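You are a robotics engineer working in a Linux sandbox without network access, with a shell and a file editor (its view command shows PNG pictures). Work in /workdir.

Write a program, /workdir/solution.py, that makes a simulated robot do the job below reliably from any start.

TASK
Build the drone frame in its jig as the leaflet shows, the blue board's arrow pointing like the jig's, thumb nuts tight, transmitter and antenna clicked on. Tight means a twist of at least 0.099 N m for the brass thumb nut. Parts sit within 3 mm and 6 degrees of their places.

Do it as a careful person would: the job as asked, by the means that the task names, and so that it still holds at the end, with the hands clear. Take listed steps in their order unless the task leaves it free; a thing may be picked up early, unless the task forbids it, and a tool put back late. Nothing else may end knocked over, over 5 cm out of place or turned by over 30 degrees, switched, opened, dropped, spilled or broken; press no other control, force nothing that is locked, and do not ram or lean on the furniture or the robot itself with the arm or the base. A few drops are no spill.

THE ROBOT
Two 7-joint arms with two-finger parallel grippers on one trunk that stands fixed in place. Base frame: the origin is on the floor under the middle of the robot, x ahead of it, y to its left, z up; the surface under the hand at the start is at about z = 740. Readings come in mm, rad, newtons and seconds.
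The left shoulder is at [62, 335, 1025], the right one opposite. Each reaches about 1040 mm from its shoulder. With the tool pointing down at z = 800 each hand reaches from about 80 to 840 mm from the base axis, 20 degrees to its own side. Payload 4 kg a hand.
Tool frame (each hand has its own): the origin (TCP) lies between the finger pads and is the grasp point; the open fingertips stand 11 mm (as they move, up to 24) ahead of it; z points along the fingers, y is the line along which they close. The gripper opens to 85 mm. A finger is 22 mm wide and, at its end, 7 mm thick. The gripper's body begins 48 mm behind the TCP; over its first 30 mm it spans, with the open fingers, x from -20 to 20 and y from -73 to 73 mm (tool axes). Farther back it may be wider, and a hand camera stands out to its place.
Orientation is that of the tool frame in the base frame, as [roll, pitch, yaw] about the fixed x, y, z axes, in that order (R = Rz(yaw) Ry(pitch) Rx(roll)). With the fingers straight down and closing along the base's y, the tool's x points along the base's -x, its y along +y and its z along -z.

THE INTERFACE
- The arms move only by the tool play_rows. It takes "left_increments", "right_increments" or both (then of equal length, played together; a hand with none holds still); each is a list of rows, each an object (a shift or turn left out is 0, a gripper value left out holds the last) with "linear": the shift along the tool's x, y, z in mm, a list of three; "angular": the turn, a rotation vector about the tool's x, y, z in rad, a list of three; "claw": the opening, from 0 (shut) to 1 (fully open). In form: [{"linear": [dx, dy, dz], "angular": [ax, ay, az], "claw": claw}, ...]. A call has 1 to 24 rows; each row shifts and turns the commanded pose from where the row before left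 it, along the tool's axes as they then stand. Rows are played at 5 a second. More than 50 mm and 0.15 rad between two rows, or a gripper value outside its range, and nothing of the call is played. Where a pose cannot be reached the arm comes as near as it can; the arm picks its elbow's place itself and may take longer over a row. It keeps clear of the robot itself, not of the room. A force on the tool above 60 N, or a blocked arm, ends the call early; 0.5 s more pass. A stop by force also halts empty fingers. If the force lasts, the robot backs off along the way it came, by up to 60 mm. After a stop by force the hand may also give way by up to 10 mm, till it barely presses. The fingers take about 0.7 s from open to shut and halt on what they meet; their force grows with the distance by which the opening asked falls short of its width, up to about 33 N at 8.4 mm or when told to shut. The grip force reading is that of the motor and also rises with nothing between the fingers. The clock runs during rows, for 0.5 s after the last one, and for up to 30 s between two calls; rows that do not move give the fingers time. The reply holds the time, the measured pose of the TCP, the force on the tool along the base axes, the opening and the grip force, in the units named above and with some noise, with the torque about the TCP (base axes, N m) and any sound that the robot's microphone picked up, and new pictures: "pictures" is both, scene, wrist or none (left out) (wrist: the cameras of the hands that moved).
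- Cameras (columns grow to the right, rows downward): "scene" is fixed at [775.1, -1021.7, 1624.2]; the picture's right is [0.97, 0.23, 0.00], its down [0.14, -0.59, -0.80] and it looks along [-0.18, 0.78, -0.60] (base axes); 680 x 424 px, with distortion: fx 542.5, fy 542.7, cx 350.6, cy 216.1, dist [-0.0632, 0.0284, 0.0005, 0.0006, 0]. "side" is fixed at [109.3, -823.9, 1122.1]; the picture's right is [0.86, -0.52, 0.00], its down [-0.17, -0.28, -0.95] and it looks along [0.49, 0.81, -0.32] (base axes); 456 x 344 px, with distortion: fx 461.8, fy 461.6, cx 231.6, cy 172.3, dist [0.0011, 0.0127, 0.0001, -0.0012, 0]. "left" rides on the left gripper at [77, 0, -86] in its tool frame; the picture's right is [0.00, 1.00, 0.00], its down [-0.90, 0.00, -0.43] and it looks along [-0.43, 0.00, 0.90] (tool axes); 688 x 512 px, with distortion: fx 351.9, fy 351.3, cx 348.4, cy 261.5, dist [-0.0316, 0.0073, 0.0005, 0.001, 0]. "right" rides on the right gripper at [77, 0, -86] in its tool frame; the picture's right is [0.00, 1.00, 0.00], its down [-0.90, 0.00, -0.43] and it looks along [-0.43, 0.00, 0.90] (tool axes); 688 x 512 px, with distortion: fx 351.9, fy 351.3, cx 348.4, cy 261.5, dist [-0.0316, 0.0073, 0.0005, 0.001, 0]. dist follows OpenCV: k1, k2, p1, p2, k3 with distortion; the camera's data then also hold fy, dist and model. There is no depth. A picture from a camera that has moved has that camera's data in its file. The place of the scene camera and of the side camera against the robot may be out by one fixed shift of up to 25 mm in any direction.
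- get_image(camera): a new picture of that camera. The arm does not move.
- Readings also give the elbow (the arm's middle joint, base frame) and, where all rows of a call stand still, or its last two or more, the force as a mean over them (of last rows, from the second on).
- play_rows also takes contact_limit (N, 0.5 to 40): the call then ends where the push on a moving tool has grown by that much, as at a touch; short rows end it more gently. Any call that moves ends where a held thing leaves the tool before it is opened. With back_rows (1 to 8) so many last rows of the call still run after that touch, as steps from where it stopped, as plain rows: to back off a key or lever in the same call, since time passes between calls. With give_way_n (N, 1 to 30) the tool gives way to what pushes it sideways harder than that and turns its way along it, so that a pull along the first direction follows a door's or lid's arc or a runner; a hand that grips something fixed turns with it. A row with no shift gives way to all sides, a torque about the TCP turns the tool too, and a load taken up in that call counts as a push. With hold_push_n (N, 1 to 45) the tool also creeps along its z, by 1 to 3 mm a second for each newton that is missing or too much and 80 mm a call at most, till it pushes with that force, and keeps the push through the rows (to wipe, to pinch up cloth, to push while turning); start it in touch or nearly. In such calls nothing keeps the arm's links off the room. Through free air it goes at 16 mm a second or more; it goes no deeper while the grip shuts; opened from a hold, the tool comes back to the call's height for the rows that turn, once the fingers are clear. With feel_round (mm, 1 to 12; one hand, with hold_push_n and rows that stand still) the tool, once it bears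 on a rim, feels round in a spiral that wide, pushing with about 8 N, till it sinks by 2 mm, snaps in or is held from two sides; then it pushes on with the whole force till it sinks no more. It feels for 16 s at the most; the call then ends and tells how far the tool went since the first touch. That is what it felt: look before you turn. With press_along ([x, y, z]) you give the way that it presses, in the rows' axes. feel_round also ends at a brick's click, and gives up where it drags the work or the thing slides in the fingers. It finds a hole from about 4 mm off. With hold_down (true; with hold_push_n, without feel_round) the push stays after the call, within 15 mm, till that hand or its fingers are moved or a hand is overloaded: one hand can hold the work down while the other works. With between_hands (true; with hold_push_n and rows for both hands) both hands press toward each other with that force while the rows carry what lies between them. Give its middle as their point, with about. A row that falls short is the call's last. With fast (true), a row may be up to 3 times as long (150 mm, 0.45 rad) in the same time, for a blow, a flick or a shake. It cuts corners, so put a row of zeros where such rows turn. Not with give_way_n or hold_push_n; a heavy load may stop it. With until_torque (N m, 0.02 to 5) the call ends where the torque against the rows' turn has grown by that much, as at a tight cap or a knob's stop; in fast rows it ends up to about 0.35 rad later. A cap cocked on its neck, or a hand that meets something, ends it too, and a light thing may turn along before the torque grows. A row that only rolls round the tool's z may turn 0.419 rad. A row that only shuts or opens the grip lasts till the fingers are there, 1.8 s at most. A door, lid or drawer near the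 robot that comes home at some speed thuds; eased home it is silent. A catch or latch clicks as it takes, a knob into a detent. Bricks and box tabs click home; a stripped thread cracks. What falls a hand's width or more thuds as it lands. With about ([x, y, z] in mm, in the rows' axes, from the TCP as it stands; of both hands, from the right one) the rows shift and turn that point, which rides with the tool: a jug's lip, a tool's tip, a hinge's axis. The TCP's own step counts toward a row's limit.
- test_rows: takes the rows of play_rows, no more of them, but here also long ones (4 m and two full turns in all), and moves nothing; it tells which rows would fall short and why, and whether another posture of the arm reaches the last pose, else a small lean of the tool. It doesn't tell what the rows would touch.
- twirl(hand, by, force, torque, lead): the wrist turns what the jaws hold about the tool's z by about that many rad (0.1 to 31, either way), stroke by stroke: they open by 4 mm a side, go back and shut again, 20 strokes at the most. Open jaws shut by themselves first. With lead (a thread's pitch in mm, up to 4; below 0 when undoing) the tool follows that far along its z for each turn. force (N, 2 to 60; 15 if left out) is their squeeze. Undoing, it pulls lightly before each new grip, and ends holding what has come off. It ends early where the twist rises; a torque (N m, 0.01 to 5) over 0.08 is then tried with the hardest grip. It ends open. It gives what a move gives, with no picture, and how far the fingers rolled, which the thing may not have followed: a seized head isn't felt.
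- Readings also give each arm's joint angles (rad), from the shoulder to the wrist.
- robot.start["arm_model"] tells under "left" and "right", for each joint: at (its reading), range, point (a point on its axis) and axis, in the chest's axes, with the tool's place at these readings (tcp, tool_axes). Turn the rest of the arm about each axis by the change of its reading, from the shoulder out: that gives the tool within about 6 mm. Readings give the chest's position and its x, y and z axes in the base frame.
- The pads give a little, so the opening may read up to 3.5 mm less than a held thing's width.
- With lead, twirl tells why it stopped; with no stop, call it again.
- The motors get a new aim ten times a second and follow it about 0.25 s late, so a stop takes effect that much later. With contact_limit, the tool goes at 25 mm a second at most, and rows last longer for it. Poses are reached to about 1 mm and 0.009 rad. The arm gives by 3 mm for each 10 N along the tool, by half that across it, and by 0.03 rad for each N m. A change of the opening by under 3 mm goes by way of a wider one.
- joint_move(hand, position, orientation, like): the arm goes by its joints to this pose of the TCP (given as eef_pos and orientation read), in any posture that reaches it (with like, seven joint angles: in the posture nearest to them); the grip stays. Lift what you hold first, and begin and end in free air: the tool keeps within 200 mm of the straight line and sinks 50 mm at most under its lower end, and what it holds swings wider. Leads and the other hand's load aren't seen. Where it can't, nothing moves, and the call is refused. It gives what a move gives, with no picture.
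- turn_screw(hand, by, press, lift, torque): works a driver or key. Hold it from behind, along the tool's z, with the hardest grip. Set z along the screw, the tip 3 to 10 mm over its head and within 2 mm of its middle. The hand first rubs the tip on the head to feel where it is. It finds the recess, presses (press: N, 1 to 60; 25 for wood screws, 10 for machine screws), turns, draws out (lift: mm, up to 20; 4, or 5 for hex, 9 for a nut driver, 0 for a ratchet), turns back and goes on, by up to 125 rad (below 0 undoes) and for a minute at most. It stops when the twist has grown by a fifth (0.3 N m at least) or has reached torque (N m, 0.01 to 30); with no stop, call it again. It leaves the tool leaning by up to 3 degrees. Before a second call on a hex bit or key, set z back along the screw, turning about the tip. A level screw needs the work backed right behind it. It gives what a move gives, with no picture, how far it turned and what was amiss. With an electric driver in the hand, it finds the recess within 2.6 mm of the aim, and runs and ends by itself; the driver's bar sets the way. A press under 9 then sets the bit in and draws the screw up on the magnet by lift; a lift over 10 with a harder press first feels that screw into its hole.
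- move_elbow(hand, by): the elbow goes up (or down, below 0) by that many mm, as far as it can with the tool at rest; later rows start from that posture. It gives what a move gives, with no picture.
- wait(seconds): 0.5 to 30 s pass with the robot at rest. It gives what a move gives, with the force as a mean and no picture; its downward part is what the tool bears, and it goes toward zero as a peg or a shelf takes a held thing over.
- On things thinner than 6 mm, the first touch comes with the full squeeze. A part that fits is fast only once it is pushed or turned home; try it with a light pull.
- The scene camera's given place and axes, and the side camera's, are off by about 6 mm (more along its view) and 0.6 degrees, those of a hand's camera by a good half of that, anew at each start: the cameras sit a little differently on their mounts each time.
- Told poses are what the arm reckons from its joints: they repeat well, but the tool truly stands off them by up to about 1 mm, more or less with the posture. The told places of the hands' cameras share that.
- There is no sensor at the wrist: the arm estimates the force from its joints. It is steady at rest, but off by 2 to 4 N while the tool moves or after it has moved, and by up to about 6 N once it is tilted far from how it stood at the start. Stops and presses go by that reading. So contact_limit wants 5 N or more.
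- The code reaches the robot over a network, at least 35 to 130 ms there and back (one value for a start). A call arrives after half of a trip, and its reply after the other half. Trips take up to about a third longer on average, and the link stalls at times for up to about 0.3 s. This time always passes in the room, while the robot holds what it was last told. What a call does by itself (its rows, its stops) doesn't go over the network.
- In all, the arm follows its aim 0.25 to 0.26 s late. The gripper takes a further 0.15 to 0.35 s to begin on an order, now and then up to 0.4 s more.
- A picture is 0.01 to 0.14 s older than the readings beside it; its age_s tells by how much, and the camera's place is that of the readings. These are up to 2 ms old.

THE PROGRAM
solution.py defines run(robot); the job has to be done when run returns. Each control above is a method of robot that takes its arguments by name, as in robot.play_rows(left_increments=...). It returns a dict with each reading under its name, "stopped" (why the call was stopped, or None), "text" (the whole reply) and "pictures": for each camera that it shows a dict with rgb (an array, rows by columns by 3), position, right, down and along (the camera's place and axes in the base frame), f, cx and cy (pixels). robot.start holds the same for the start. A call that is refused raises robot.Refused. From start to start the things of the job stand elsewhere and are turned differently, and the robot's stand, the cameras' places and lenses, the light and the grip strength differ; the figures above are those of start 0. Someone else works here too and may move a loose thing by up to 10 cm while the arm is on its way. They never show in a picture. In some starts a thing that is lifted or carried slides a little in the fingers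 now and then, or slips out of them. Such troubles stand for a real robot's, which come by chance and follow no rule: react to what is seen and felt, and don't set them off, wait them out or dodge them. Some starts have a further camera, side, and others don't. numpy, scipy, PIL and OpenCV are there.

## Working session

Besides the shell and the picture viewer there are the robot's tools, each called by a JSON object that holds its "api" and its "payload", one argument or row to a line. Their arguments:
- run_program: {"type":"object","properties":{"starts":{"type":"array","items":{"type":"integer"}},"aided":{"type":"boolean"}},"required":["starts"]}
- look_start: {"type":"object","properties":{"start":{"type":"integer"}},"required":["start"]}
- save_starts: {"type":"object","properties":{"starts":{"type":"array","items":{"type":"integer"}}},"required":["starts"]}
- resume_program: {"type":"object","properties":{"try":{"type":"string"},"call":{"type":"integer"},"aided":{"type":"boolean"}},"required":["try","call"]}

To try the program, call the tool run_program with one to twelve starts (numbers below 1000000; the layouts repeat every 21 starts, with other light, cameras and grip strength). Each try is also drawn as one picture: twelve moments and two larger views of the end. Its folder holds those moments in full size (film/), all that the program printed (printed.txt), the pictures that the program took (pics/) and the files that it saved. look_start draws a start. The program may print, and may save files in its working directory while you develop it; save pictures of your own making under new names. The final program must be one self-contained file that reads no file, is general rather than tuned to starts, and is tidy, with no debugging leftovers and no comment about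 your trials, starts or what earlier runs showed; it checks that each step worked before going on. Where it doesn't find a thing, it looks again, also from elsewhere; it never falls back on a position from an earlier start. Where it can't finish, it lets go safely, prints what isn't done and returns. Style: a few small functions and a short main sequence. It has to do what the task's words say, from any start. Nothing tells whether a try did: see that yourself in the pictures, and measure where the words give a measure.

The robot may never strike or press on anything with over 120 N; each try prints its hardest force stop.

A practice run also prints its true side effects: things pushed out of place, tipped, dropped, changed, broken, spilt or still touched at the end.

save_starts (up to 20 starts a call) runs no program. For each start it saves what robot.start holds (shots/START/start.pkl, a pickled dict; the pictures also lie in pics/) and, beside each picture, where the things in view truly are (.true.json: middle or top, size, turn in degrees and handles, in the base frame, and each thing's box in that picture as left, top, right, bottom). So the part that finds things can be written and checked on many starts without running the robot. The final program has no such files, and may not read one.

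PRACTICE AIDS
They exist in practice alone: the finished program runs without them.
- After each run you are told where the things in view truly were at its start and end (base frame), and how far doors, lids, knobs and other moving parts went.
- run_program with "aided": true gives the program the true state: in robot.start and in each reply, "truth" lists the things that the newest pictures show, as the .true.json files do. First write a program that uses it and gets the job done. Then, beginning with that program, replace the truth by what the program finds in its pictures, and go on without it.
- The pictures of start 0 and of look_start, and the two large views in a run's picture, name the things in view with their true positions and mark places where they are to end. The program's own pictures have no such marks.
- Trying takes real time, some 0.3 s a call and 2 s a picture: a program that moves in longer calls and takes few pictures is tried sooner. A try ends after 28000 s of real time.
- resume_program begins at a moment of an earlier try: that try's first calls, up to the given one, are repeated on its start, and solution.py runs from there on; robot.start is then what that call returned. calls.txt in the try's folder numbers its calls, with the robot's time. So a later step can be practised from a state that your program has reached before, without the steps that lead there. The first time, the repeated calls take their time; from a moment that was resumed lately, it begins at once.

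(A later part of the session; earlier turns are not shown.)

```bash
cd /workdir && cat src/d_finding.py src/e_hand.py
```

```text
# ---------------------------------------------------------------- finding

def table_colour(views):
    colours = np.vstack([view.rgb[:300:6, ::6].reshape(-1, 3) for view in views]).astype(float)
    plain = (np.ptp(colours, axis=1) < 0.3 * colours.max(1)) & (colours.max(1) > 0.6 * np.median(colours))
    return np.median(colours[plain], axis=0)


def table_edge(views, side):
    """How far to that side the table reaches."""
    for y in range(300, 700, 10):
        strip = np.array([(x, side * y, TABLE) for x in range(330, 1000, 10)])
        if (np.max([view.paint_at(strip, "grey") for view in views], 0) > 0.6).mean() < 0.1:
            break
    return y


# For each kind: the paint that gives it away, and the least and greatest half width of a patch of it.
MARKS = {"jig": ("orange", 7, 17), "spacer": ("purple", 2.5, 9), "top plate": ("teal", 4, 24), "red board": ("red", 9, 30),
         "blue board": ("blue", 2.5, 24), "antenna": ("red", 4, 13), "nut": ("brass", 3, 12),
         "camera": ("orange", 3, 14), "orange arm": ("orange", 8, 20), "silver arm": ("orange", 1.2, 16),
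         "middle plate": ("brass", 0.8, 4.5), "transmitter": ("brass", 0.8, 5), "bottom plate": ("black", 11, 45)}
STRAPS = ("black", 3, 9)


def seeds(kind, mark, view, known):
    """Spots where a thing of this kind may show the mark, but for those that belong to a known thing."""
    (paint, thinnest, thickest), eye = mark, view.camera[:3, 3]
    mask = cv2.morphologyEx(np.uint8(view.paints[..., PAINTS.index(paint)] > 35), cv2.MORPH_CLOSE, np.ones((7, 7)))
    depth = cv2.distanceTransform(mask, cv2.DIST_L2, 3)
    smooth = cv2.GaussianBlur(depth, (0, 0), 2)
    rows, columns = np.nonzero((smooth == cv2.dilate(smooth, np.ones((17, 17)))) & (depth > 0))
    spots = view.spot(np.c_[columns, rows], TABLE + 4 + SHAPES[kind].patches[paint][:, 2].mean())
    widths = depth[rows, columns] * apply(inverse(view.camera), spots)[:, 2] / view.focal[0]
    on_table = (spots[:, 0] > 200) & (spots[:, 0] < 1080) & (np.abs(spots[:, 1]) < view.hand.edge + 10)
    spots = spots[(widths > thinnest) & (widths < thickest) & on_table]
    covers = [thing for thing in known if thing.kind not in ("jig", "top plate") and thing.seat is None]
    theirs = np.vstack([-1e4 * X] + [apply(thing.pose, thing.shape.patches.get(paint, np.zeros((0, 3)))) for thing in known])
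    return [(paint, eye, spot) for spot in spots[view.sees(spots, covers)]
            if norm(np.cross(theirs - eye, unit(spot - eye))).min() > 4]


def resemblance(shape, places, views, paints=None):
    """For each pose, how well the pictures show the shape's paints and edges there."""
    shares = []
    for paint in paints or shape.patches:
        points = shape.patches[paint] @ places[:, :3, :3].transpose(0, 2, 1) + places[:, None, :3, 3]
        shares += [np.mean([view.paint_at(points, paint).mean(1) for view in views], 0)] * (1 + (paint == "edge"))
    return np.exp(np.log(np.add(shares, 0.05)).mean(0))


def shaken(shape, places, spread):
    count = len(places)
    size = spread * RANDOM.uniform(0.2, 1.3, (count, 1)) * np.where(RANDOM.random((count, 1)) < 0.5, 1, (1, 1, 0, 0, 0, 1))
    step = RANDOM.normal(size=(count, 6)) * size
    out = places.copy()
    out[:, :3, :3] = Rotation.from_rotvec(step[:, 3:] / shape.radius).as_matrix() @ places[:, :3, :3]
    out[:, :3, 3] += step[:, :3] + (places[:, :3, :3] - out[:, :3, :3]) @ shape.middle
    return out


def lowest(shape, places):
    return places[..., 2, 3] + (places[..., 2, :3] @ shape.skin[::3].T).min(-1)


def search(shape, seed, floors, leans, views, trials):
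    """For each lean, the pose that fits the pictures best of those with the seed's paint on its ray; the best first."""
    (paint, eye, spot), count, brood = seed, trials * len(leans), 20
    angles = np.c_[RANDOM.uniform(-np.pi, np.pi, count), np.repeat(leans, trials), RANDOM.uniform(-np.pi, np.pi, count)]
    toppled = min(leans) > 0.7
    if toppled and shape.radius > 60:
        angles[:, 0] = np.pi * (angles[:, 0] > 0) + RANDOM.normal(0, 0.25, count)
    places = np.tile(pose(), (count, 1, 1))
    places[:, :3, :3] = Rotation.from_euler("zxz", angles).as_matrix()
    heights = TABLE + RANDOM.choice(floors, count) - lowest(shape, places)
    marks = np.einsum("nij,nj->ni", places[:, :3, :3], RANDOM.choice(shape.patches[paint], count))
    places[:, :3, 3] = eye + np.outer(heights + marks[:, 2] - eye[2], spot - eye) / (spot - eye)[2] - marks
    for size in np.geomspace(2 + shape.radius / 8, 0.7, 14):
        scores = resemblance(shape, places, views, (paint, "edge") * toppled) * (lowest(shape, places) > TABLE - 5)
        scores = (scores * (places[:, 2, 2] + 12) / 13).reshape(len(leans), -1)
        best = places.reshape(len(leans), -1, 4, 4)[np.arange(len(leans)), scores.argmax(1)]
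        if scores.max() < 0.3 - size / 100:
            return []
        places = shaken(shape, np.repeat(best, brood, 0), size)
        places[::brood] = best
    return [best[k] for k in np.argsort(-scores.max(1)) if scores[k].max() > max(0.34, 0.9 * scores.max())]


def showing(thing, paint, views, others):
    """How much the pictures show the paint at each visible point where the thing has it."""
    points, covers = apply(thing.pose, thing.shape.patches[paint]), [thing, *thing.near(others)]
    return np.concatenate([view.paint_at(points[view.sees(points, covers)], paint) for view in views])


def likeness(thing, views, others=()):
    """From 0 to 1: how well the pictures show this thing at its pose, as far as nothing hides it."""
    shares = [np.r_[showing(thing, paint, views, others), 0, 1].mean() for paint in thing.shape.patches]
    return agreement(thing, views, others) * np.exp(np.log(shares).mean())


def absent(thing, view, others):
    """Tells whether the thing's telling paint and its edges are missing where the picture should show them."""
    seen = showing(thing, MARKS[thing.kind][0], [view], others)
    return len(seen) > 14 and seen.mean() < 0.06 and agreement(thing, [view], others) < 0.15


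def refit(thing, views, others=()):
    """Fits a thing from its expected pose, and from the likeliest of many within its doubt. Tells its likeness."""
    starts, results = [thing.expected], []
    for best in np.zeros((2, 6)):
        for size, count in ((1, 200), (0.5, 80), (0.25, 60)):
            steps = np.r_[[best], best + size * RANDOM.normal(size=(count, 6))]
            places = np.array([nudged(thing.expected, thing.doubt @ step) for step in steps])
            best = steps[np.argmax(resemblance(thing.shape, places, views) - norm(steps) / 100)]
        starts.append(nudged(thing.expected, thing.doubt @ best))
    for thing.pose in starts:
        fit([thing], views, others, (7, 5, 3, 2, 2))
        strain = norm(np.linalg.solve(thing.doubt, difference(thing.pose, thing.expected)))
        results.append((likeness(thing, views, others) - strain / 100, thing.pose))
    score, thing.pose = max(results, key=lambda result: result[0])
    fit([thing], views, others, (3, 2))
    return score


def oriented(thing, views, others=()):
    """Of the poses that look nearly alike, the one that fits best; in doubt, the right way up."""
    flips = [turn(Z * np.pi * k / 2) for k in np.arange(4 / WAYS.get(thing.kind, 1))] + [thing.shape.flip]
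    rivals = [Thing(thing.kind, thing.pose @ flip, 8, 3 / thing.shape.radius) for flip in flips]
    doubt = 0.05 if thing.kind in (*ARMS, "nut", "antenna") else 1
    return max(rivals, key=lambda rival: likeness(rival, views, others) - doubt * (tilt(rival.pose) > 2))


def candidates(kind, seed, views, known, thorough):
    """Things that may be at a seed, with their scores. A thorough search also tries them toppled in every way."""
    shape, spot = SHAPES[kind], seed[2]
    views = sorted((view for view in views if view.sees(spot[None])[0]),
                   key=lambda view: norm(view.camera[:3, 3] - spot) + 200 * (view.hand.shoulder[1] * spot[1] < 0))[:4]
    floors = [0, 0, 9, 11, BED, *{thing.seat[2, 3] + thing.shape.solids[0, 6] for thing in known
                                  if thing.seat is not None and norm(thing.middle - spot) < thing.shape.radius + 50}]
    leans = [0, 0, 0, 0, 0.1, 0.25] + ([0.8, 1.57] if shape.radius < 38 else [0.2, 0.3])
    if kind == "jig":
        floors, leans = [0], [0] * 8
    places = search(shape, seed, floors, leans, views[:3], 125)[:1]
    for leans in ([0, 0.1, 0.2, 0.3, 0.4, 0.5, 0.65], [0.8, 1.2, 1.57, 1.57, 1.57, 2, 2.4, 2.4, 3]) * thorough:
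        places += search(shape, seed, floors, leans, views[:3], 400)[:2]
    for place in places:
        thing = oriented(Thing(kind, place), views[:3], known)
        fit([thing], views, known, (8, 6, 4, 3, 2, 2))
        yield scored(thing, views, known)


def scored(thing, views, known):
    """The thing the right way round, after its score: less if it is toppled or seen only once, none for the other kind of arm."""
    thing = oriented(thing, views[:3], known)
    score = likeness(thing, views, known)
    if thing.kind in ARMS:
        bell = showing(Thing("orange arm", thing.pose), "orange metal", views, known)
        score *= ((bell - 0.4).sum() > 0) == (thing.kind == "orange arm")
    trace("candidate", thing, score, len(views))
    return score * (max(thing.pose[2, 2], 0) + 6) / 7 * (1 if len(views) > 1 else 0.7), thing


def detect(kind, count, views, known, hints=()):
    """Up to so many things of this kind besides the known things. Hints are poses to try first, and to search round."""
    found = []
    for thing in (Thing(kind, place, 2, 1.5 / SHAPES[kind].radius) for place in hints):
        if near := [view for view in views if view.sees(thing.middle[None])[0]][-4:]:
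            refit(thing, near, known)
            found.append(scored(thing, near, known))
    paint, thinnest, _ = MARKS[kind]
    for mark in [MARKS[kind]] + ([(paint, thinnest / 3, thinnest)] + [STRAPS] * (kind in ARMS)) * bool(hints):
        queue, tried = [seed for view in views for seed in seeds(kind, mark, view, known)], []
        for seed in sorted(queue, key=lambda seed: sum(norm(seed[2] - hint[:3, 3]) for hint in hints[:1])):
            sure = distinct([thing for score, thing in found if score > 0.55 - 0.1 * bool(hints and tried)], known)
            if len(sure) < count and clearance(seed[2][None], sure)[0] > min(SHAPES[kind].radius / 5, 7) \
                    and all(norm(seed[2] - spot) > 3 + 2 * mark[1] for spot in tried):
                tried.append(seed[2])
                found += candidates(kind, seed, views, known, bool(hints) and len(tried) < 9)
    return distinct([thing for score, thing in sorted(found, key=lambda pair: -pair[0]) if score > 0.25], known)[:count]


def distinct(things, known):
    """Those of the things that rest on something and don't stick in a known or an earlier one."""
    kept = []
    for thing in things:
        skin = thing.skin
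        room, height = clearance(skin, [*known, *kept]), skin[:, 2].min() - TABLE
        if height > -8 and (height < 45 or room.min() < 5) and (room < -0.7).mean() < 0.4 \
                and all(norm(thing.middle - other.middle) > 0.6 * thing.shape.radius
                        for other in [*known, *kept] if abs(other.shape.radius - thing.shape.radius) < 1):
            kept.append(thing)
    return kept


def find_leaflet(jig, views):
    places = np.array([jig.pose @ pose((x, y, 0), Z * yaw) @ turn(X * np.pi / 3)
                       for x, y, yaw in product(range(-200, 201, 7), range(125, 260, 5), np.linspace(-0.14, 0.14, 9))])
    views = [view for view in views if view.sees(apply(jig.pose, [(0, 230, 60)]))[0]]
    return Thing("leaflet", places[resemblance(SHAPES["leaflet"], places, views).argmax()])


def clearance(points, things):
    """Each point's distance from the nearest of the things."""
    return np.min([np.full(len(points), 99.0)] + [distance(thing.shape.solids, apply(inverse(thing.pose), points))
                   for thing in things if norm(points - thing.middle).min() < thing.shape.radius + 30], axis=0)


# ---------------------------------------------------------------- moving

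DOWN = turn(X * np.pi)
CRUISE = TABLE + 130
UPPER_ARM, FOREARM, WRIST, REACH = 420.8, 314.4, 309.5, 724.0
POSTURE = [0, 0.5, 0, 1.5, 0, 1.1, 0]


def upright(position, yaw, lean=(0, 0, 0)):
    """A tool pose with the fingers down and the camera on the side that yaw points to, then leaned."""
    return pose(position, lean) @ turn(Z * yaw) @ DOWN


def attitude(tool):
    """The position, yaw and lean that make this tool pose."""
    lean = swing(-Z, tool[:3, 2])
    level = turn(-lean) @ tool
    return np.r_[tool[:3, 3], np.arctan2(level[1, 0], level[0, 0]), lean]


def raised(frame, by):
    return pose(Z * by) @ frame


class Hand:
    """One arm. Its aim is the pose it was last told, tool the pose it reads, hold the held part's pose in the tool."""

    def __init__(self, robot, side):
        self.robot, self.side, self.heard = robot, side, ""
        self.held = self.hold = self.source = None
        self.note(robot.start)
        model = robot.start["arm_model"][side]
        self.shoulder = np.add(robot.start["chest position"], model["point"][1])
        self.sense = np.sign(model["axis"][6][2])
        self.aim, self.claw, self.fence, self.stuck = self.tool, 1.0, 720.0, False
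        self.mount = inverse(self.tool) @ camera_pose(robot.start["pictures"][side])
        self.mounting = Guess(pose(), 1e-4, 1e-6)
        self.rest = upright((500, 1.5 * self.shoulder[1], TABLE + 200), 0)

    def note(self, reply):
        position, angles, self.gap, self.force, self.joints = (np.array(reply[f"{self.side}_{name}"])[()] for name in (
            "eef_pos", "orientation", "finger_gap", "wrist_force", "joint angles"))
        self.tool = pose(position, Rotation.from_euler("xyz", angles).as_rotvec())
        self.reply, self.heard = reply, self.heard + str(reply.get("heard", ""))
        if self.held:
            self.held.pose = self.tool @ self.hold

    def order(self, control, **arguments):
        try:
            self.note(getattr(self.robot, control)(**arguments))
        except self.robot.Refused as refusal:
            self.aim = self.tool
            raise Failed(f"{control} was refused: {refusal}") from None

    def call(self, control, **arguments):
        self.order(control, hand=self.side, **arguments)
        trace("play", self, control, arguments)
        self.aim, self.claw = self.tool, min(self.gap / 85, 1.0) if control == "twirl" else self.claw

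    def play(self, poses, **options):
        """Goes through the poses, one a row. Tells whether nothing stopped it."""
        for first in range(0, len(poses), 24):
            rows = []
            for goal in poses[first:first + 24]:
                step, self.aim = difference(inverse(self.aim) @ goal, pose()), goal
                rows.append({"linear": step[:3].round(4).tolist(), "angular": step[3:].round(6).tolist(),
                             "claw": self.claw})
            self.order("play_rows", **{f"{self.side}_increments": rows}, **options)
            trace("play", self, len(rows), options)
            if self.held and (self.gap < 85 * self.claw + 0.8 or "left the tool" in str(self.reply["stopped"])):
                part, self.held, self.aim = self.held, None, self.tool
                raise Failed(f"the {part.kind} slipped out of the fingers")
            if self.reply["stopped"] or norm(difference(self.aim, self.tool) * (1, 1, 1, 200, 200, 200)) > 15:
                self.aim, self.stuck = self.tool, not self.reply["stopped"] and not options
                return False
        return True

    def line(self, goal, stride=45.0):
        step = difference(goal, self.aim)
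        count = int(max(norm(step[:3]) / stride, norm(step[3:]) / 0.14)) + 1
        return [nudged(self.aim, step * (k + 1) / count) for k in range(count)]

    def move(self, goal, within=None):
        """Goes straight to the goal through free air; if asked, corrects until it is that near."""
        for _ in range(8 if within else 1):
            if not self.play(self.line(goal)):
                raise Failed(f"the {self.side} arm was stopped")
            self.aim = nudged(self.aim, difference(self.tool, self.aim) * np.repeat((0.55, 0.2), 3))
            if norm(difference(goal, self.tool)[:2]) < (within or 0):
                break

    def lower(self, by, limit=6, stride=2.0):
        """Goes down by so much, or until it touches. Tells how far it fell short."""
        goal, bottom = raised(self.aim, -by), self.tool[2, 3] - by
        self.play(self.line(goal, max(stride, abs(by) / 22)) + [goal], contact_limit=limit)
        return self.tool[2, 3] - bottom

    def feel_in(self, push, width):
        """Rubs the held part round on what it rests on, until it sinks."""
        self.play([self.aim] * 2, hold_push_n=push, feel_round=width, press_along=(-self.aim[2, :3]).tolist())
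        self.aim = self.tool

    def azimuth(self, point):
        return np.arctan2(point[1] - self.shoulder[1], point[0] - self.shoulder[0])

    def wrist(self, tools):
        return tools[..., :3, 3] - WRIST * tools[..., :3, 2] - self.shoulder

    def strain(self, tools):
        """How awkward these tool poses are for the arm with its elbow up; 99 or more where it cannot take them."""
        wrist, (x, y, z) = self.wrist(tools), np.moveaxis(tools[..., :3, :3], -1, 0)
        reach, side = norm(wrist), unit(np.cross(Z, wrist))
        along = np.clip((reach ** 2 + FOREARM ** 2 - UPPER_ARM ** 2) / (2 * reach * FOREARM), -1, 1)[..., None]
        forearm = along * unit(wrist) + np.sqrt(1 - along ** 2) * np.cross(side, unit(wrist))
        hinge = unit(np.cross(forearm, z))
        lean, twist, flex = angle(-Z, z), angle(side, hinge), angle(forearm, z)
        roll = np.maximum(angle(hinge, -y), np.abs(np.arctan2((x * side).sum(-1), -(y * side).sum(-1))))
        own, other = norm(wrist[..., :2]), norm(wrist[..., :2] + (0, 2 * self.shoulder[1]))
        cramped = np.maximum(380 - np.minimum(own, other + 40), 0) / 100 + np.maximum(0.5 - flex, 0) / 0.3
        barred = (reach > REACH) | (reach < 245) | (other < 240) | (lean > 1.1) | (roll > 2.7) | (twist > 1.7) | (flex > 1.95)
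        return 1.3 * lean ** 2 + twist ** 2 / 2 + (roll / 2.8) ** 4 + (1 + lean) * cramped ** 2 + 99 * barred

    def drawn_in(self, tool):
        """The pose, pulled toward the shoulder if it is out of reach."""
        wrist = self.wrist(tool)
        return pose(-unit(wrist * (1, 1, 0)) * max(norm(wrist) - REACH - 4, 0)) @ tool

    def travel(self, goal):
        """Goes up, over and down to the goal, this side of the fence, turning the way that the wrist can."""
        self.straighten()
        start, end = attitude(self.aim), attitude(goal)
        roll = self.sense * self.joints[6] - self.azimuth(end) + self.azimuth(start)
        end[3] = start[3] + wrapped(roll + end[3] - start[3]) - roll
        stops = np.array([start] * 3 + [end] * 3)
        stops[1:5, 2] = max(start[2], end[2])
        if norm(end[:2] - start[:2]) > 12 or norm(end[3:] - start[3:]) > 0.12:
            hang = self.tool[2, 3] - self.held.skin[:, 2].min() if self.held else 0
            stops[1:5, 2] = max(stops[1, 2], CRUISE, CRUISE + hang - 38)
            stops[2:4, 0] = np.minimum(stops[2:4, 0], self.fence)
        poses = []
        for a, b in zip(stops, stops[1:]):
            spin = abs(b[3] - a[3]) + norm(b[4:] - a[4:])
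            count = int(np.ceil(max(norm(b[:3] - a[:3]) / (28 if self.held else 45), spin / 0.145)))
            poses += [self.drawn_in(upright(p[:3], p[3], p[4:])) for p in np.linspace(a, b, count + 1)[1:]]
        if not self.play(poses):
            raise Failed(f"the {self.side} arm does not get there")
        self.aim = nudged(self.aim, difference(self.tool, self.aim) * np.repeat((0.7, 0.4), 3))

    def straighten(self):
        """Lifts an elbow that has drifted; an arm that is wound up or at its limits takes its resting posture."""
        if abs(self.joints[2]) > 0.75:
            with suppress(Failed):
                self.call("move_elbow", by=150)
        if self.stuck or not self.held and (np.abs(self.joints[:5:2]).max() > 2.1 or self.joints[5] < 0):
            clear = pose((min(self.fence - self.aim[0, 3], 0), 0, max(CRUISE + 100 - self.aim[2, 3], 0))) @ self.aim
            self.play(self.line(raised(self.aim, 40)))
            self.play(self.line(self.drawn_in(clear)))
            self.stuck = False
            self.call("joint_move", position=(self.rest[:3, 3] + 40 * Z).tolist(), orientation=[np.pi, 0, 0], like=POSTURE)

    def retreat(self):
        """Loosens the fingers and rises."""
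        if self.claw * 85 < self.gap - 1 or self.gap < 4:
            self.open(self.gap + 9)
        if self.aim[2, 3] < CRUISE - 1:
            self.play(self.line(self.drawn_in(raised(self.aim, CRUISE - self.aim[2, 3]))))

    def park(self):
        if norm(difference(self.rest, self.tool)) > 30:
            self.travel(self.rest)

    def open(self, gap, wait=True):
        self.claw, self.held = float(np.clip(gap / 85, 0, 1)), None
        self.play([self.aim] * 2 * wait)

    def look(self):
        self.play([self.aim])
        picture = self.robot.get_image(camera=self.side)["pictures"][self.side]
        trace("picture", self, picture)
        return View(self, picture)

    def look_at(self, point, away, yaw=0.0):
        """Takes a picture of a point from that far, leaning outward as much as the reach demands."""
        for lean in np.arange(0, 1, 0.1):
            tool = upright((0, 0, 0), yaw, lean * unit(np.cross(point - self.shoulder, Z)))
            tool = pose(point - apply(tool, self.mount[:3, 3] + away * unit(Z - 0.2 * X))) @ tool
            if norm(self.wrist(tool)) < REACH - 30 and tool[0, 3] < self.fence + 0.5 * (tool[2, 3] - CRUISE - 40):
                break
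        self.travel(raised(tool, max(CRUISE - tool[2, 3], 0)))
        return self.look()
```

```bash
cd /workdir && cat src/f_bench.py src/g_planning.py
```

```text
# ---------------------------------------------------------------- the bench

def seat_at(x, y, z, yaw=0.0):
    return pose((x, y, BED + z), Z * yaw)


def arm_seat(corner):
    return seat_at(*corner * STUD, 3, np.arctan2(*(corner * (np.cos(0.8727), np.sin(0.8727)))[::-1]))


# The leaflet's steps: each part and its seat in the jig, whose arrow is its x axis.
STEPS = [("bottom plate", seat_at(0, 0, 0)),
         *(("orange arm", arm_seat(corner)) for corner in CORNERS if corner[0] > 0),
         *(("silver arm", arm_seat(corner)) for corner in CORNERS if corner[0] < 0),
         ("middle plate", seat_at(0, 0, 8)), ("transmitter", seat_at(-66, 0, 10)),
         ("red board", seat_at(0, 0, 11)), ("blue board", seat_at(0, 0, 17.2)),
         *(("spacer", seat_at(*corner * STUD, 10)) for corner in CORNERS),
         ("camera", seat_at(STUD[0], 0, 10)), ("top plate", seat_at(0, 0, 40)),
         *(("nut", seat_at(*corner * STUD, 42)) for corner in CORNERS), ("antenna", seat_at(-71, 0, 20))]

SURVEY = [(420, 470), (640, 470), (870, 470), (870, 280), (640, 280), (870, 95), (640, 95), (400, 95), (420, 280)]


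class Bench:
    """The two hands, and where everything is. A part is built in, loose, or astray: to be looked for."""

    def __init__(self, robot):
        self.hands = [Hand(robot, side) for side in ("left", "right")]
        self.fixed, self.built, self.loose, self.astray = [], [], [], []
        self.jig, self.views, self.surveyed, self.tried = None, [], [], []

    @property
    def things(self):
        return self.fixed + self.built + self.loose

    @property
    def frame(self):
        """The pose that the seats go by: the jig's, give or take the bottom plate's play in it."""
        return self.built[0].pose @ inverse(self.built[0].seat) if self.built else self.jig.pose

    @property
    def todo(self):
        return [(kind, seat) for kind, seat in STEPS
                if not any(part.kind == kind and np.allclose(part.seat[:, 3], seat[:, 3]) for part in self.built)]

    def file(self, part, group, seat=None):
        for parts in (self.built, self.loose, self.astray):
            parts[:] = [other for other in parts if other is not part] + [part] * (parts is group)
        part.seat = seat

    @contextmanager
    def handling(self, *parts):
        """After a trouble, these parts may be anywhere."""
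        try:
            yield
        except Failed:
            for part in parts:
                self.file(part, self.astray)
            raise

    def seat_of(self, part, above=2.2, awry=0.065):
        """The open seat in which the part sits, at most that far above it and that much awry, if there is one."""
        ways = [way for kind, seat in self.todo if kind == part.kind for way in ways_round(kind, seat)]
        for way, off in sorted(((way, difference(part.pose, self.frame @ way)) for way in ways), key=lambda pair: abs(pair[1][5])):
            if norm(off[:2]) < 2.3 and -3 < off[2] < above and norm(off[3:] * (1, 1, WAYS.get(part.kind) != 16)) < awry:
                return way
        return None

    def missing(self, kind):
        return sum(step == kind for step, _ in STEPS) - sum(thing.kind == kind for thing in self.things)

    def use(self, hand):
        for other in self.hands:
            if other is not hand:
                other.park()
        return hand

    def survey(self, hand):
        self.use(hand).open(85, wait=False)
        views = [hand.look_at(np.array([x, y * np.sign(hand.shoulder[1]), TABLE]) + RANDOM.uniform(-15, 15, 3), 335)
                 for x, y in SURVEY]
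        for view in views:
            view.error.expect(0.5, 0.0015)
        self.views = [view for view in self.views if view.hand is not hand] + views
        return views

    def get_ready(self):
        """Finds the jig, calibrates each hand's camera on it, and finds the leaflet and the parts."""
        surveys = {hand: self.survey(hand) for hand in self.hands}
        for hand, views in surveys.items():
            hand.grey = table_colour(views)
            hand.edge = table_edge(views, np.sign(hand.shoulder[1]))
        jigs = [jig for views in surveys.values() for jig in detect("jig", 1, views, [])]
        if not jigs:
            raise Failed("the jig is not found")
        self.jig = max(jigs, key=lambda jig: resemblance(jig.shape, jig.pose[None], self.views)[0])
        for hand in self.hands[::-1]:
            self.calibrate(self.use(hand), surveys[hand])
        self.home, self.fixed = self.jig.pose, [self.jig, find_leaflet(self.jig, self.views)]
        for hand in self.hands:
            hand.fence = self.fixed[1].pose[0, 3] - 45
        for kind in list(MARKS)[1:]:
            self.take_stock(kind, self.views)
        self.surveyed = [Thing(part.kind, part.pose) for part in self.loose]
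        trace("found", self.things)

    def calibrate(self, hand, views):
        """The jig, seen from all round, tells how the camera is turned on its mount; the finger pads tell where it sits."""
        point = self.jig.middle + 50 * unit((hand.shoulder - self.jig.middle) * (1, 1, 0))
        views = [view for view in views if view.sees(self.jig.middle[None])[0]]
        for yaw, away in ((-2, 250), (0, 230), (2, 250)):
            views.append(hand.look_at(point, away, hand.azimuth(point) + yaw))
            views[-1].error.expect(0.7, 0.001)
        level = pose((*self.jig.pose[:2, 3], TABLE), Z * np.arctan2(*self.jig.pose[1::-1, 0]))
        self.jig.expect((10, 10, 0.5), (0.002, 0.002, 0.1), level)
        hand.mounting.expect((3, 3, 6), 0.006)
        fit([self.jig], views, (), (20, 20, 14, 14, 10, 8, 5, 3, 2, 2))
        trace("calibrated", self.jig, difference(hand.mounting.pose, pose()), agreement(self.jig, views))
        view, pads = views[-1], Thing("finger pads", views[-1].tool, 1e-4, 1e-6)
        view.fingers, view.error = pads.shape, Guess(pose(), 1e-4, 1e-6)
        hand.mounting.expect(2, 1e-6)
        fit([pads], [view], (), (8, 6, 4, 3, 2, 2))
        trace("pads", difference(hand.mounting.pose, hand.mounting.expected))
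        hand.mounting.expect(1e-4, 1e-6)

    def take_stock(self, kind, views, hints=()):
        """Adds those missing parts of this kind that the pictures show."""
        found = detect(kind, self.missing(kind), views, self.things, hints)
        for part in found:
            seat = None if kind in FASTENED else self.seat_of(part)
            self.file(part, self.loose if seat is None else self.built, seat)
        return found

    def find(self, kind, hints=()):
        """Looks over the whole table for a part of this kind."""
        for hand in sorted(self.hands, key=lambda hand: sum(norm(hand.shoulder - hint[:3, 3]) for hint in hints)) * 2:
            if self.take_stock(kind, self.survey(hand), hints):
                return
        raise Lost(f"a {kind} is not to be found")

    def find_again(self, part):
        """Looks round the spot where a part last was, and then everywhere."""
        spot = np.r_[part.middle[:2], TABLE]
        hand = self.use(min(self.hands, key=lambda hand: norm(hand.shoulder - spot)))
        hand.open(85, wait=False)
        views = [hand.look_at(spot + (100, 0, 0) + (*corner * (45, 60), 0), 280) for corner in CORNERS]
        for view in views:
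            view.error.expect(0.2, 0.0007)
        hints = [part.pose] + [self.frame @ seat for kind, seat in self.todo if kind == part.kind == self.todo[0][0]]
        if not self.take_stock(part.kind, views, hints) and self.missing(part.kind):
            self.find(part.kind, hints)
        trace("again", [thing for thing in self.built[-1:] + self.loose[-1:] if thing.kind == part.kind][::-1])
        self.astray.remove(part)

    def measure(self, view):
        """Locates the jig and what is built in it, as this picture has them."""
        self.jig.expect((3, 3, 1), (0.004, 0.004, 0.01), self.home)
        for body, reaches in (([self.jig], (14, 9, 5, 3, 2)), ([p for p in self.built if "arm" not in p.kind], (5, 3, 2, 2))):
            for part in self.built:
                part.expect((0.7, 0.7, 0.1), (0.001, 0.001, 0.01), self.jig.pose @ part.seat)
            if body:
                fit(body, [view], self.things, reaches)
        trace("measured", self.jig, difference(self.frame, self.jig.pose))
        for part in self.built[1:]:
            if part.kind not in FASTENED and absent(part, view, self.things):
                self.file(part, self.astray)
                raise Failed(f"a {part.kind} has left its seat")

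    def clutter(self, points):
        """How many of the lower points no picture shows with bare table, flat wood or a known part behind them."""
        views = sorted(self.views, key=lambda view: norm(view.camera[:3, 3] - points[0]))[:6]
        points = points[points[:, 2] < TABLE + 95]
        flat = [view.paint_at(points, "grey") + view.paint_at(points, "wood") * (points[:, 2] > TABLE + 12) for view in views]
        points = points[np.max(flat, 0) < 0.55]
        return (clearance(points, self.surveyed) > 8).sum() if len(points) else 0


# ---------------------------------------------------------------- choosing grips

LENGTHWISE, CROSSWISE, ANY_WAY = (0, np.pi), (np.pi / 2, -np.pi / 2), tuple(np.arange(16) * np.pi / 8)
ARM_HOLDS = [(12, 0, LENGTHWISE, 12.6, 0.8, 5, 0), (43, 0, LENGTHWISE, 12.6, 0.8, 5, 1), (88.1, 0, ANY_WAY, 29.8, 1.5, 20, 2),
             (88.1, 0, CROSSWISE, 27.7, 9, 28, 2.5)]

# Where a part can be held: x, y, the hand's yaws, width, height of the fingertips and of the part there, drawback.
HOLDS = {"bottom plate": [(x, 0, [yaw], 46, 14, 49, 0.5 + x * np.cos(yaw) / 84) for x in (-42, 42) for yaw in LENGTHWISE],
         "middle plate": [*((x, 0, LENGTHWISE, 34.4, 6, 21, 0) for x in (-PIN, PIN)),
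                          *((0, y, CROSSWISE, 34.4, 6, 21, 0) for y in (-PIN, PIN)), (0, 0, ANY_WAY[2::4], 47, 7, 21, 0.5)],
         "top plate": [(x, 0, LENGTHWISE, 56.2, -4, 2, abs(x) / 30) for x in range(-42, 43, 7)],
         "orange arm": ARM_HOLDS, "silver arm": ARM_HOLDS,
         "transmitter": [(0, 0, LENGTHWISE, 28.2, 2, 10, 0), (0, 0, CROSSWISE, 26.2, 2, 10, 0.5)],
         "red board": [(0, 0, LENGTHWISE + CROSSWISE, 41.2, 0.8, 6.5, 0)],
         "blue board": [(0, 0, LENGTHWISE, 39, 0.8, 7.7, 0), (0, 0, CROSSWISE, 39, 0.8, 6, 1)],
         "spacer": [(0, 0, ANY_WAY, 10.9, 15, 30, 0)], "nut": [(0, 0, ANY_WAY, 16, 3, 10.5, 0)],
         "camera": [(0, 0, LENGTHWISE, 58.8, 5, 18, 0), (21.5, 0, LENGTHWISE, 32.8, 5, 18, 1),
                    *((0, y, CROSSWISE, 16.8, 3, 18, 2) for y in (-28.5, 28.5))],
         "antenna": [(0, 0, ANY_WAY, 16, 41, 56, 0)]}
PITCHES = (0, 0.2, -0.2, 0.4, -0.4, 0.6, -0.6, 0.8, -0.8, 1.0, -1.0)
DETOUR = 3.0

Grip = namedtuple("Grip", "number pose width low drawback")
Plan = namedtuple("Plan", "cost hand grip seat")


@cache
def pad_pose(width, height, pitch):
    """The pitched tool pose that has the pads' lowest corner at z = 0 and, up to that height, their middle at x = 0."""
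    pitched = turn(Y * pitch) @ DOWN
    pad = apply(pitched, [(a, 0, fingertip(width) - b) for a in range(-11, 12) for b in range(30)])
    bottom = pad[:, 2].min()
    return pose((-pad[pad[:, 2] < bottom + height, 0].mean(), 0, -bottom)) @ pitched


def grips(part):
    """Tool poses in the part's frame. A toppled part is taken at the same spots, from the side that now is up.

    A thin edge is always taken with the pads' corners, as their rounded ends would ride over it.
    """
    found, toppled, floor = [], tilt(part.pose) > 0.6, part.skin[:, 2].min()
    for x, y, yaws, width, low, high, drawback in HOLDS[part.kind]:
        for yaw in np.add(yaws, np.arctan2(*part.pose[2, 1::-1]) * (toppled and yaws is ANY_WAY)):
            spot, height, over = pose((x, y, low), Z * yaw), high - low, low
            if toppled:
                spot = spot @ pose(Z * height / 2, Y * np.arctan2(*(part.pose @ spot)[2, ::2]))
                level = (part.pose @ spot)[2, 3] - floor
                depth = np.clip(level - 0.8, 2, 7)
                spot, height, over = spot @ pose(-Z * depth), round(1.5 * depth), level - depth
            for pitch in PITCHES[low < 0:]:
                found.append(Grip(len(found), spot @ pad_pose(width, height, pitch), width, over, drawback + abs(pitch)))
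    return found


def upset(kind, grip):
    """How far from upright a part that is held so is laid down: not at all, so little that it rights itself, or on its side."""
    lean, most = np.pi - tilt(grip), 1.08 if grip[2, 0] > 0 else 0.86
    least = max(lean - most, 0) + 0.03 * (lean > most)
    return least if least < (0.1 if kind in ("spacer", "antenna") else 0.4) else np.clip(1.3, least, lean)


def crowding(tool, gap, things):
    """How far the hand cuts into the room it should keep; it keeps the more, the farther from its fingertips."""
    hand, tip = gripper(round(gap)), fingertip(gap)
    things = [thing for thing in things if norm(thing.middle - tool[:3, 3]) < thing.shape.radius + 130]
    skin = np.r_[hand.skin[::7], hand.skin[hand.skin[:, 2] > tip - 8]]
    own = apply(tool, skin)
    others = apply(inverse(tool), np.vstack([thing.skin[::2] for thing in things if thing.shape.radius < 100] + [Z]))
    room = np.r_[np.minimum(clearance(own, things), own[:, 2] - TABLE), distance(hand.solids, others)]
    return max(np.max(np.clip((tip - np.r_[skin[:, 2], others[:, 2]] - 12) / 12, 0, 10) - room), 0)


def hindrance(bench, tool, grip, views):
    """The cost of what the hand would meet there: known things, other things, and wood right under the fingertips."""
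    cut = crowding(tool, grip.width + 11, bench.things)
    clutter = bench.clutter(apply(tool, gripper(round(grip.width + 11)).skin[::3]))
    soles = apply(tool, [(x, side * (grip.width / 2 + y), fingertip(grip.width) - 3)
                         for x, y, side in product(range(-13, 14, 2), (5, 11), (-1, 1))])
    wood = np.mean([view.paint_at(soles, "wood") > 0.5 for view in views]) if len(views) and grip.low < 0 else 0
    return cut * (cut + 1) + np.sqrt(clutter) / 5 + 12 * wood


def best_plan(bench, part, seats, last=None, views=()):
    """The handiest way to take a part: straight to one of the seats, or else to lay it down somewhere."""
    choices = grips(part)
    numbers, poses, _, _, drawbacks = map(np.array, zip(*choices))
    leans, tools = np.pi - tilt(poses), part.pose @ poses
    awry = 5 * leans + 99 * (leans > (0.01 if part.kind in FASTENED else 0.41))
    detour = DETOUR + np.minimum(leans, 1) ** 2 + 4 * np.array([upset(part.kind, grip) for grip in poses])
    plans = []
    for hand in bench.hands:
        taking = drawbacks + hand.strain(tools) + 0.3 * (norm(difference(hand.rest, hand.tool)) < 30)
        for used, tool in bench.tried:
            alike = 1.5 * (tools[:, :3, 1] @ tool[:3, 1]) ** 6 + 0.4 * (used is hand)
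            taking += alike * (norm(tools[:, :3, 3] - tool[:3, 3]) < 20)
        taking -= 0.8 * (numbers == last.grip.number) + 0.4 if last and hand is last.hand else 0
        for goal in [*seats, None]:
            costs = taking + (detour if goal is None else awry + hand.strain(bench.frame @ goal @ poses))
            plans += [Plan(cost, hand, grip, goal) for cost, grip in zip(costs, choices) if cost < 90]
    best, at_pick = Plan(90, None, None, None), {}
    for plan in sorted(plans, key=lambda plan: plan.cost):
        grip = plan.grip
        if plan.cost >= best.cost:
            break
        if grip.number not in at_pick:
            at_pick[grip.number] = hindrance(bench, part.pose @ grip.pose, grip, views)
        cost = plan.cost + at_pick[grip.number]
        if cost < best.cost and plan.seat is not None:
            cost += 2 * crowding(bench.frame @ plan.seat @ grip.pose, grip.width + 8, bench.things) ** 2
        best = min(best, plan._replace(cost=cost - 0.1), key=lambda plan: plan.cost)
    trace("plan", part, best.cost, best.hand and best.hand.side, best.grip and best.grip.pose, best.seat is not None, len(at_pick))
    if not best.hand:
        raise Failed(f"the {part.kind} cannot be gripped")
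    return best


def vantage(hand, part, near):
    """A high tool pose that shows the part from as different a side as can be from the pose near it."""
    def merit(tool):
        camera = tool @ hand.mount
        local = apply(inverse(camera), part.skin)
        behind = hidden(gripper(85, False).solids, apply(inverse(tool), part.skin), (hand.mount @ hand.mounting.pose)[:3, 3])
        seen = ((np.abs(local[:, :2]) < local[:, 2:] * (0.85, 0.6)).all(1) & ~behind).mean()
        parallax = norm(unit(camera[:3, 3] - part.middle) - unit((near @ hand.mount)[:3, 3] - part.middle))
        return 2 * seen + parallax - 9 * (hand.strain(tool) > 90 or tool[0, 3] > max(hand.fence, near[0, 3]))

    sideways = (-70, -35, 0, 35, 70) if near[0, 3] < hand.fence else (0,)
    return max((pose((x, y, CRUISE - near[2, 3])) @ near for x, y in product(range(-105, 71, 35), sideways)), key=merit)


def vacant(bench, load, tools, things, room):
    """Tells whether the table is bare under and round these points, and nothing is in the way of these (tool, gap)."""
    ground = load * (1, 1, 0) + Z * (TABLE + 1)
    return clearance(ground, things).min() > room \
        and not bench.clutter(np.vstack([ground + (*corner * room / 2, 0) for corner in CORNERS] + [ground])) \
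        and all(crowding(tool, gap + 3, things) < 4 and bench.clutter(apply(tool, gripper(round(gap)).skin[::3])) < 40 - room
                for tool, gap in tools)


def free_place(bench, hand):
    """A pose for the held part on bare table, in easy reach of both hands: upright, or else with its top toward them."""
    part, grip, fingers = hand.held, inverse(hand.hold), gripper(round(hand.gap + 9)).skin
    others = [thing for thing in bench.things if thing is not part]
    stance = turn(unit(swing(grip[:3, 2], -Z)) * upset(part.kind, grip)) @ pose(-part.shape.middle)
    height = TABLE - apply(stance, np.vstack([part.shape.skin, apply(grip, fingers)]))[:, 2].min()
    places = np.array([pose((x, y, height), Z * yaw) @ stance
                       for x, y, yaw in product(range(320, 720, 25), range(-350, 351, 25), ANY_WAY)])
    costs = norm(places[:, :2, 3] - (450, 0)) / 150 + hand.strain(places @ grip) + 1.5 * places[:, 0, 2]
    for room, place in product((30, 14), places[np.argsort(costs)][:(costs < 90).sum()]):
        if vacant(bench, apply(place, part.shape.skin[::3]), [(place @ grip, hand.gap + 9)], others, room):
            return place
    return hand.source


def lying_on(bench, part):
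    """A loose part that clearly lies on this one, if there is one."""
    base = part.shape.solids[:1]
    for other in part.near(bench.loose, 0):
        underside = apply(inverse(part.pose), other.skin[other.shape.skin[:, 2] == 0])
        over = plan_distance(base, *underside.T[:2]) < 0
        if over.mean() > 0.03 and underside[over, 2].mean() > base[0, 6] - 0.5 and tilt(part.pose) < 0.6:
            return other
    return None


def in_the_way(bench):
    """A loose part that stands where the frame is to be built, if there is one."""
    frame = [Thing(kind, bench.jig.pose @ seat) for kind, seat in bench.todo if kind in ("bottom plate", *ARMS)]
    return next((part for part in bench.loose if part.shape.radius < 40 and clearance(part.skin, frame).min() < 25), None)
```

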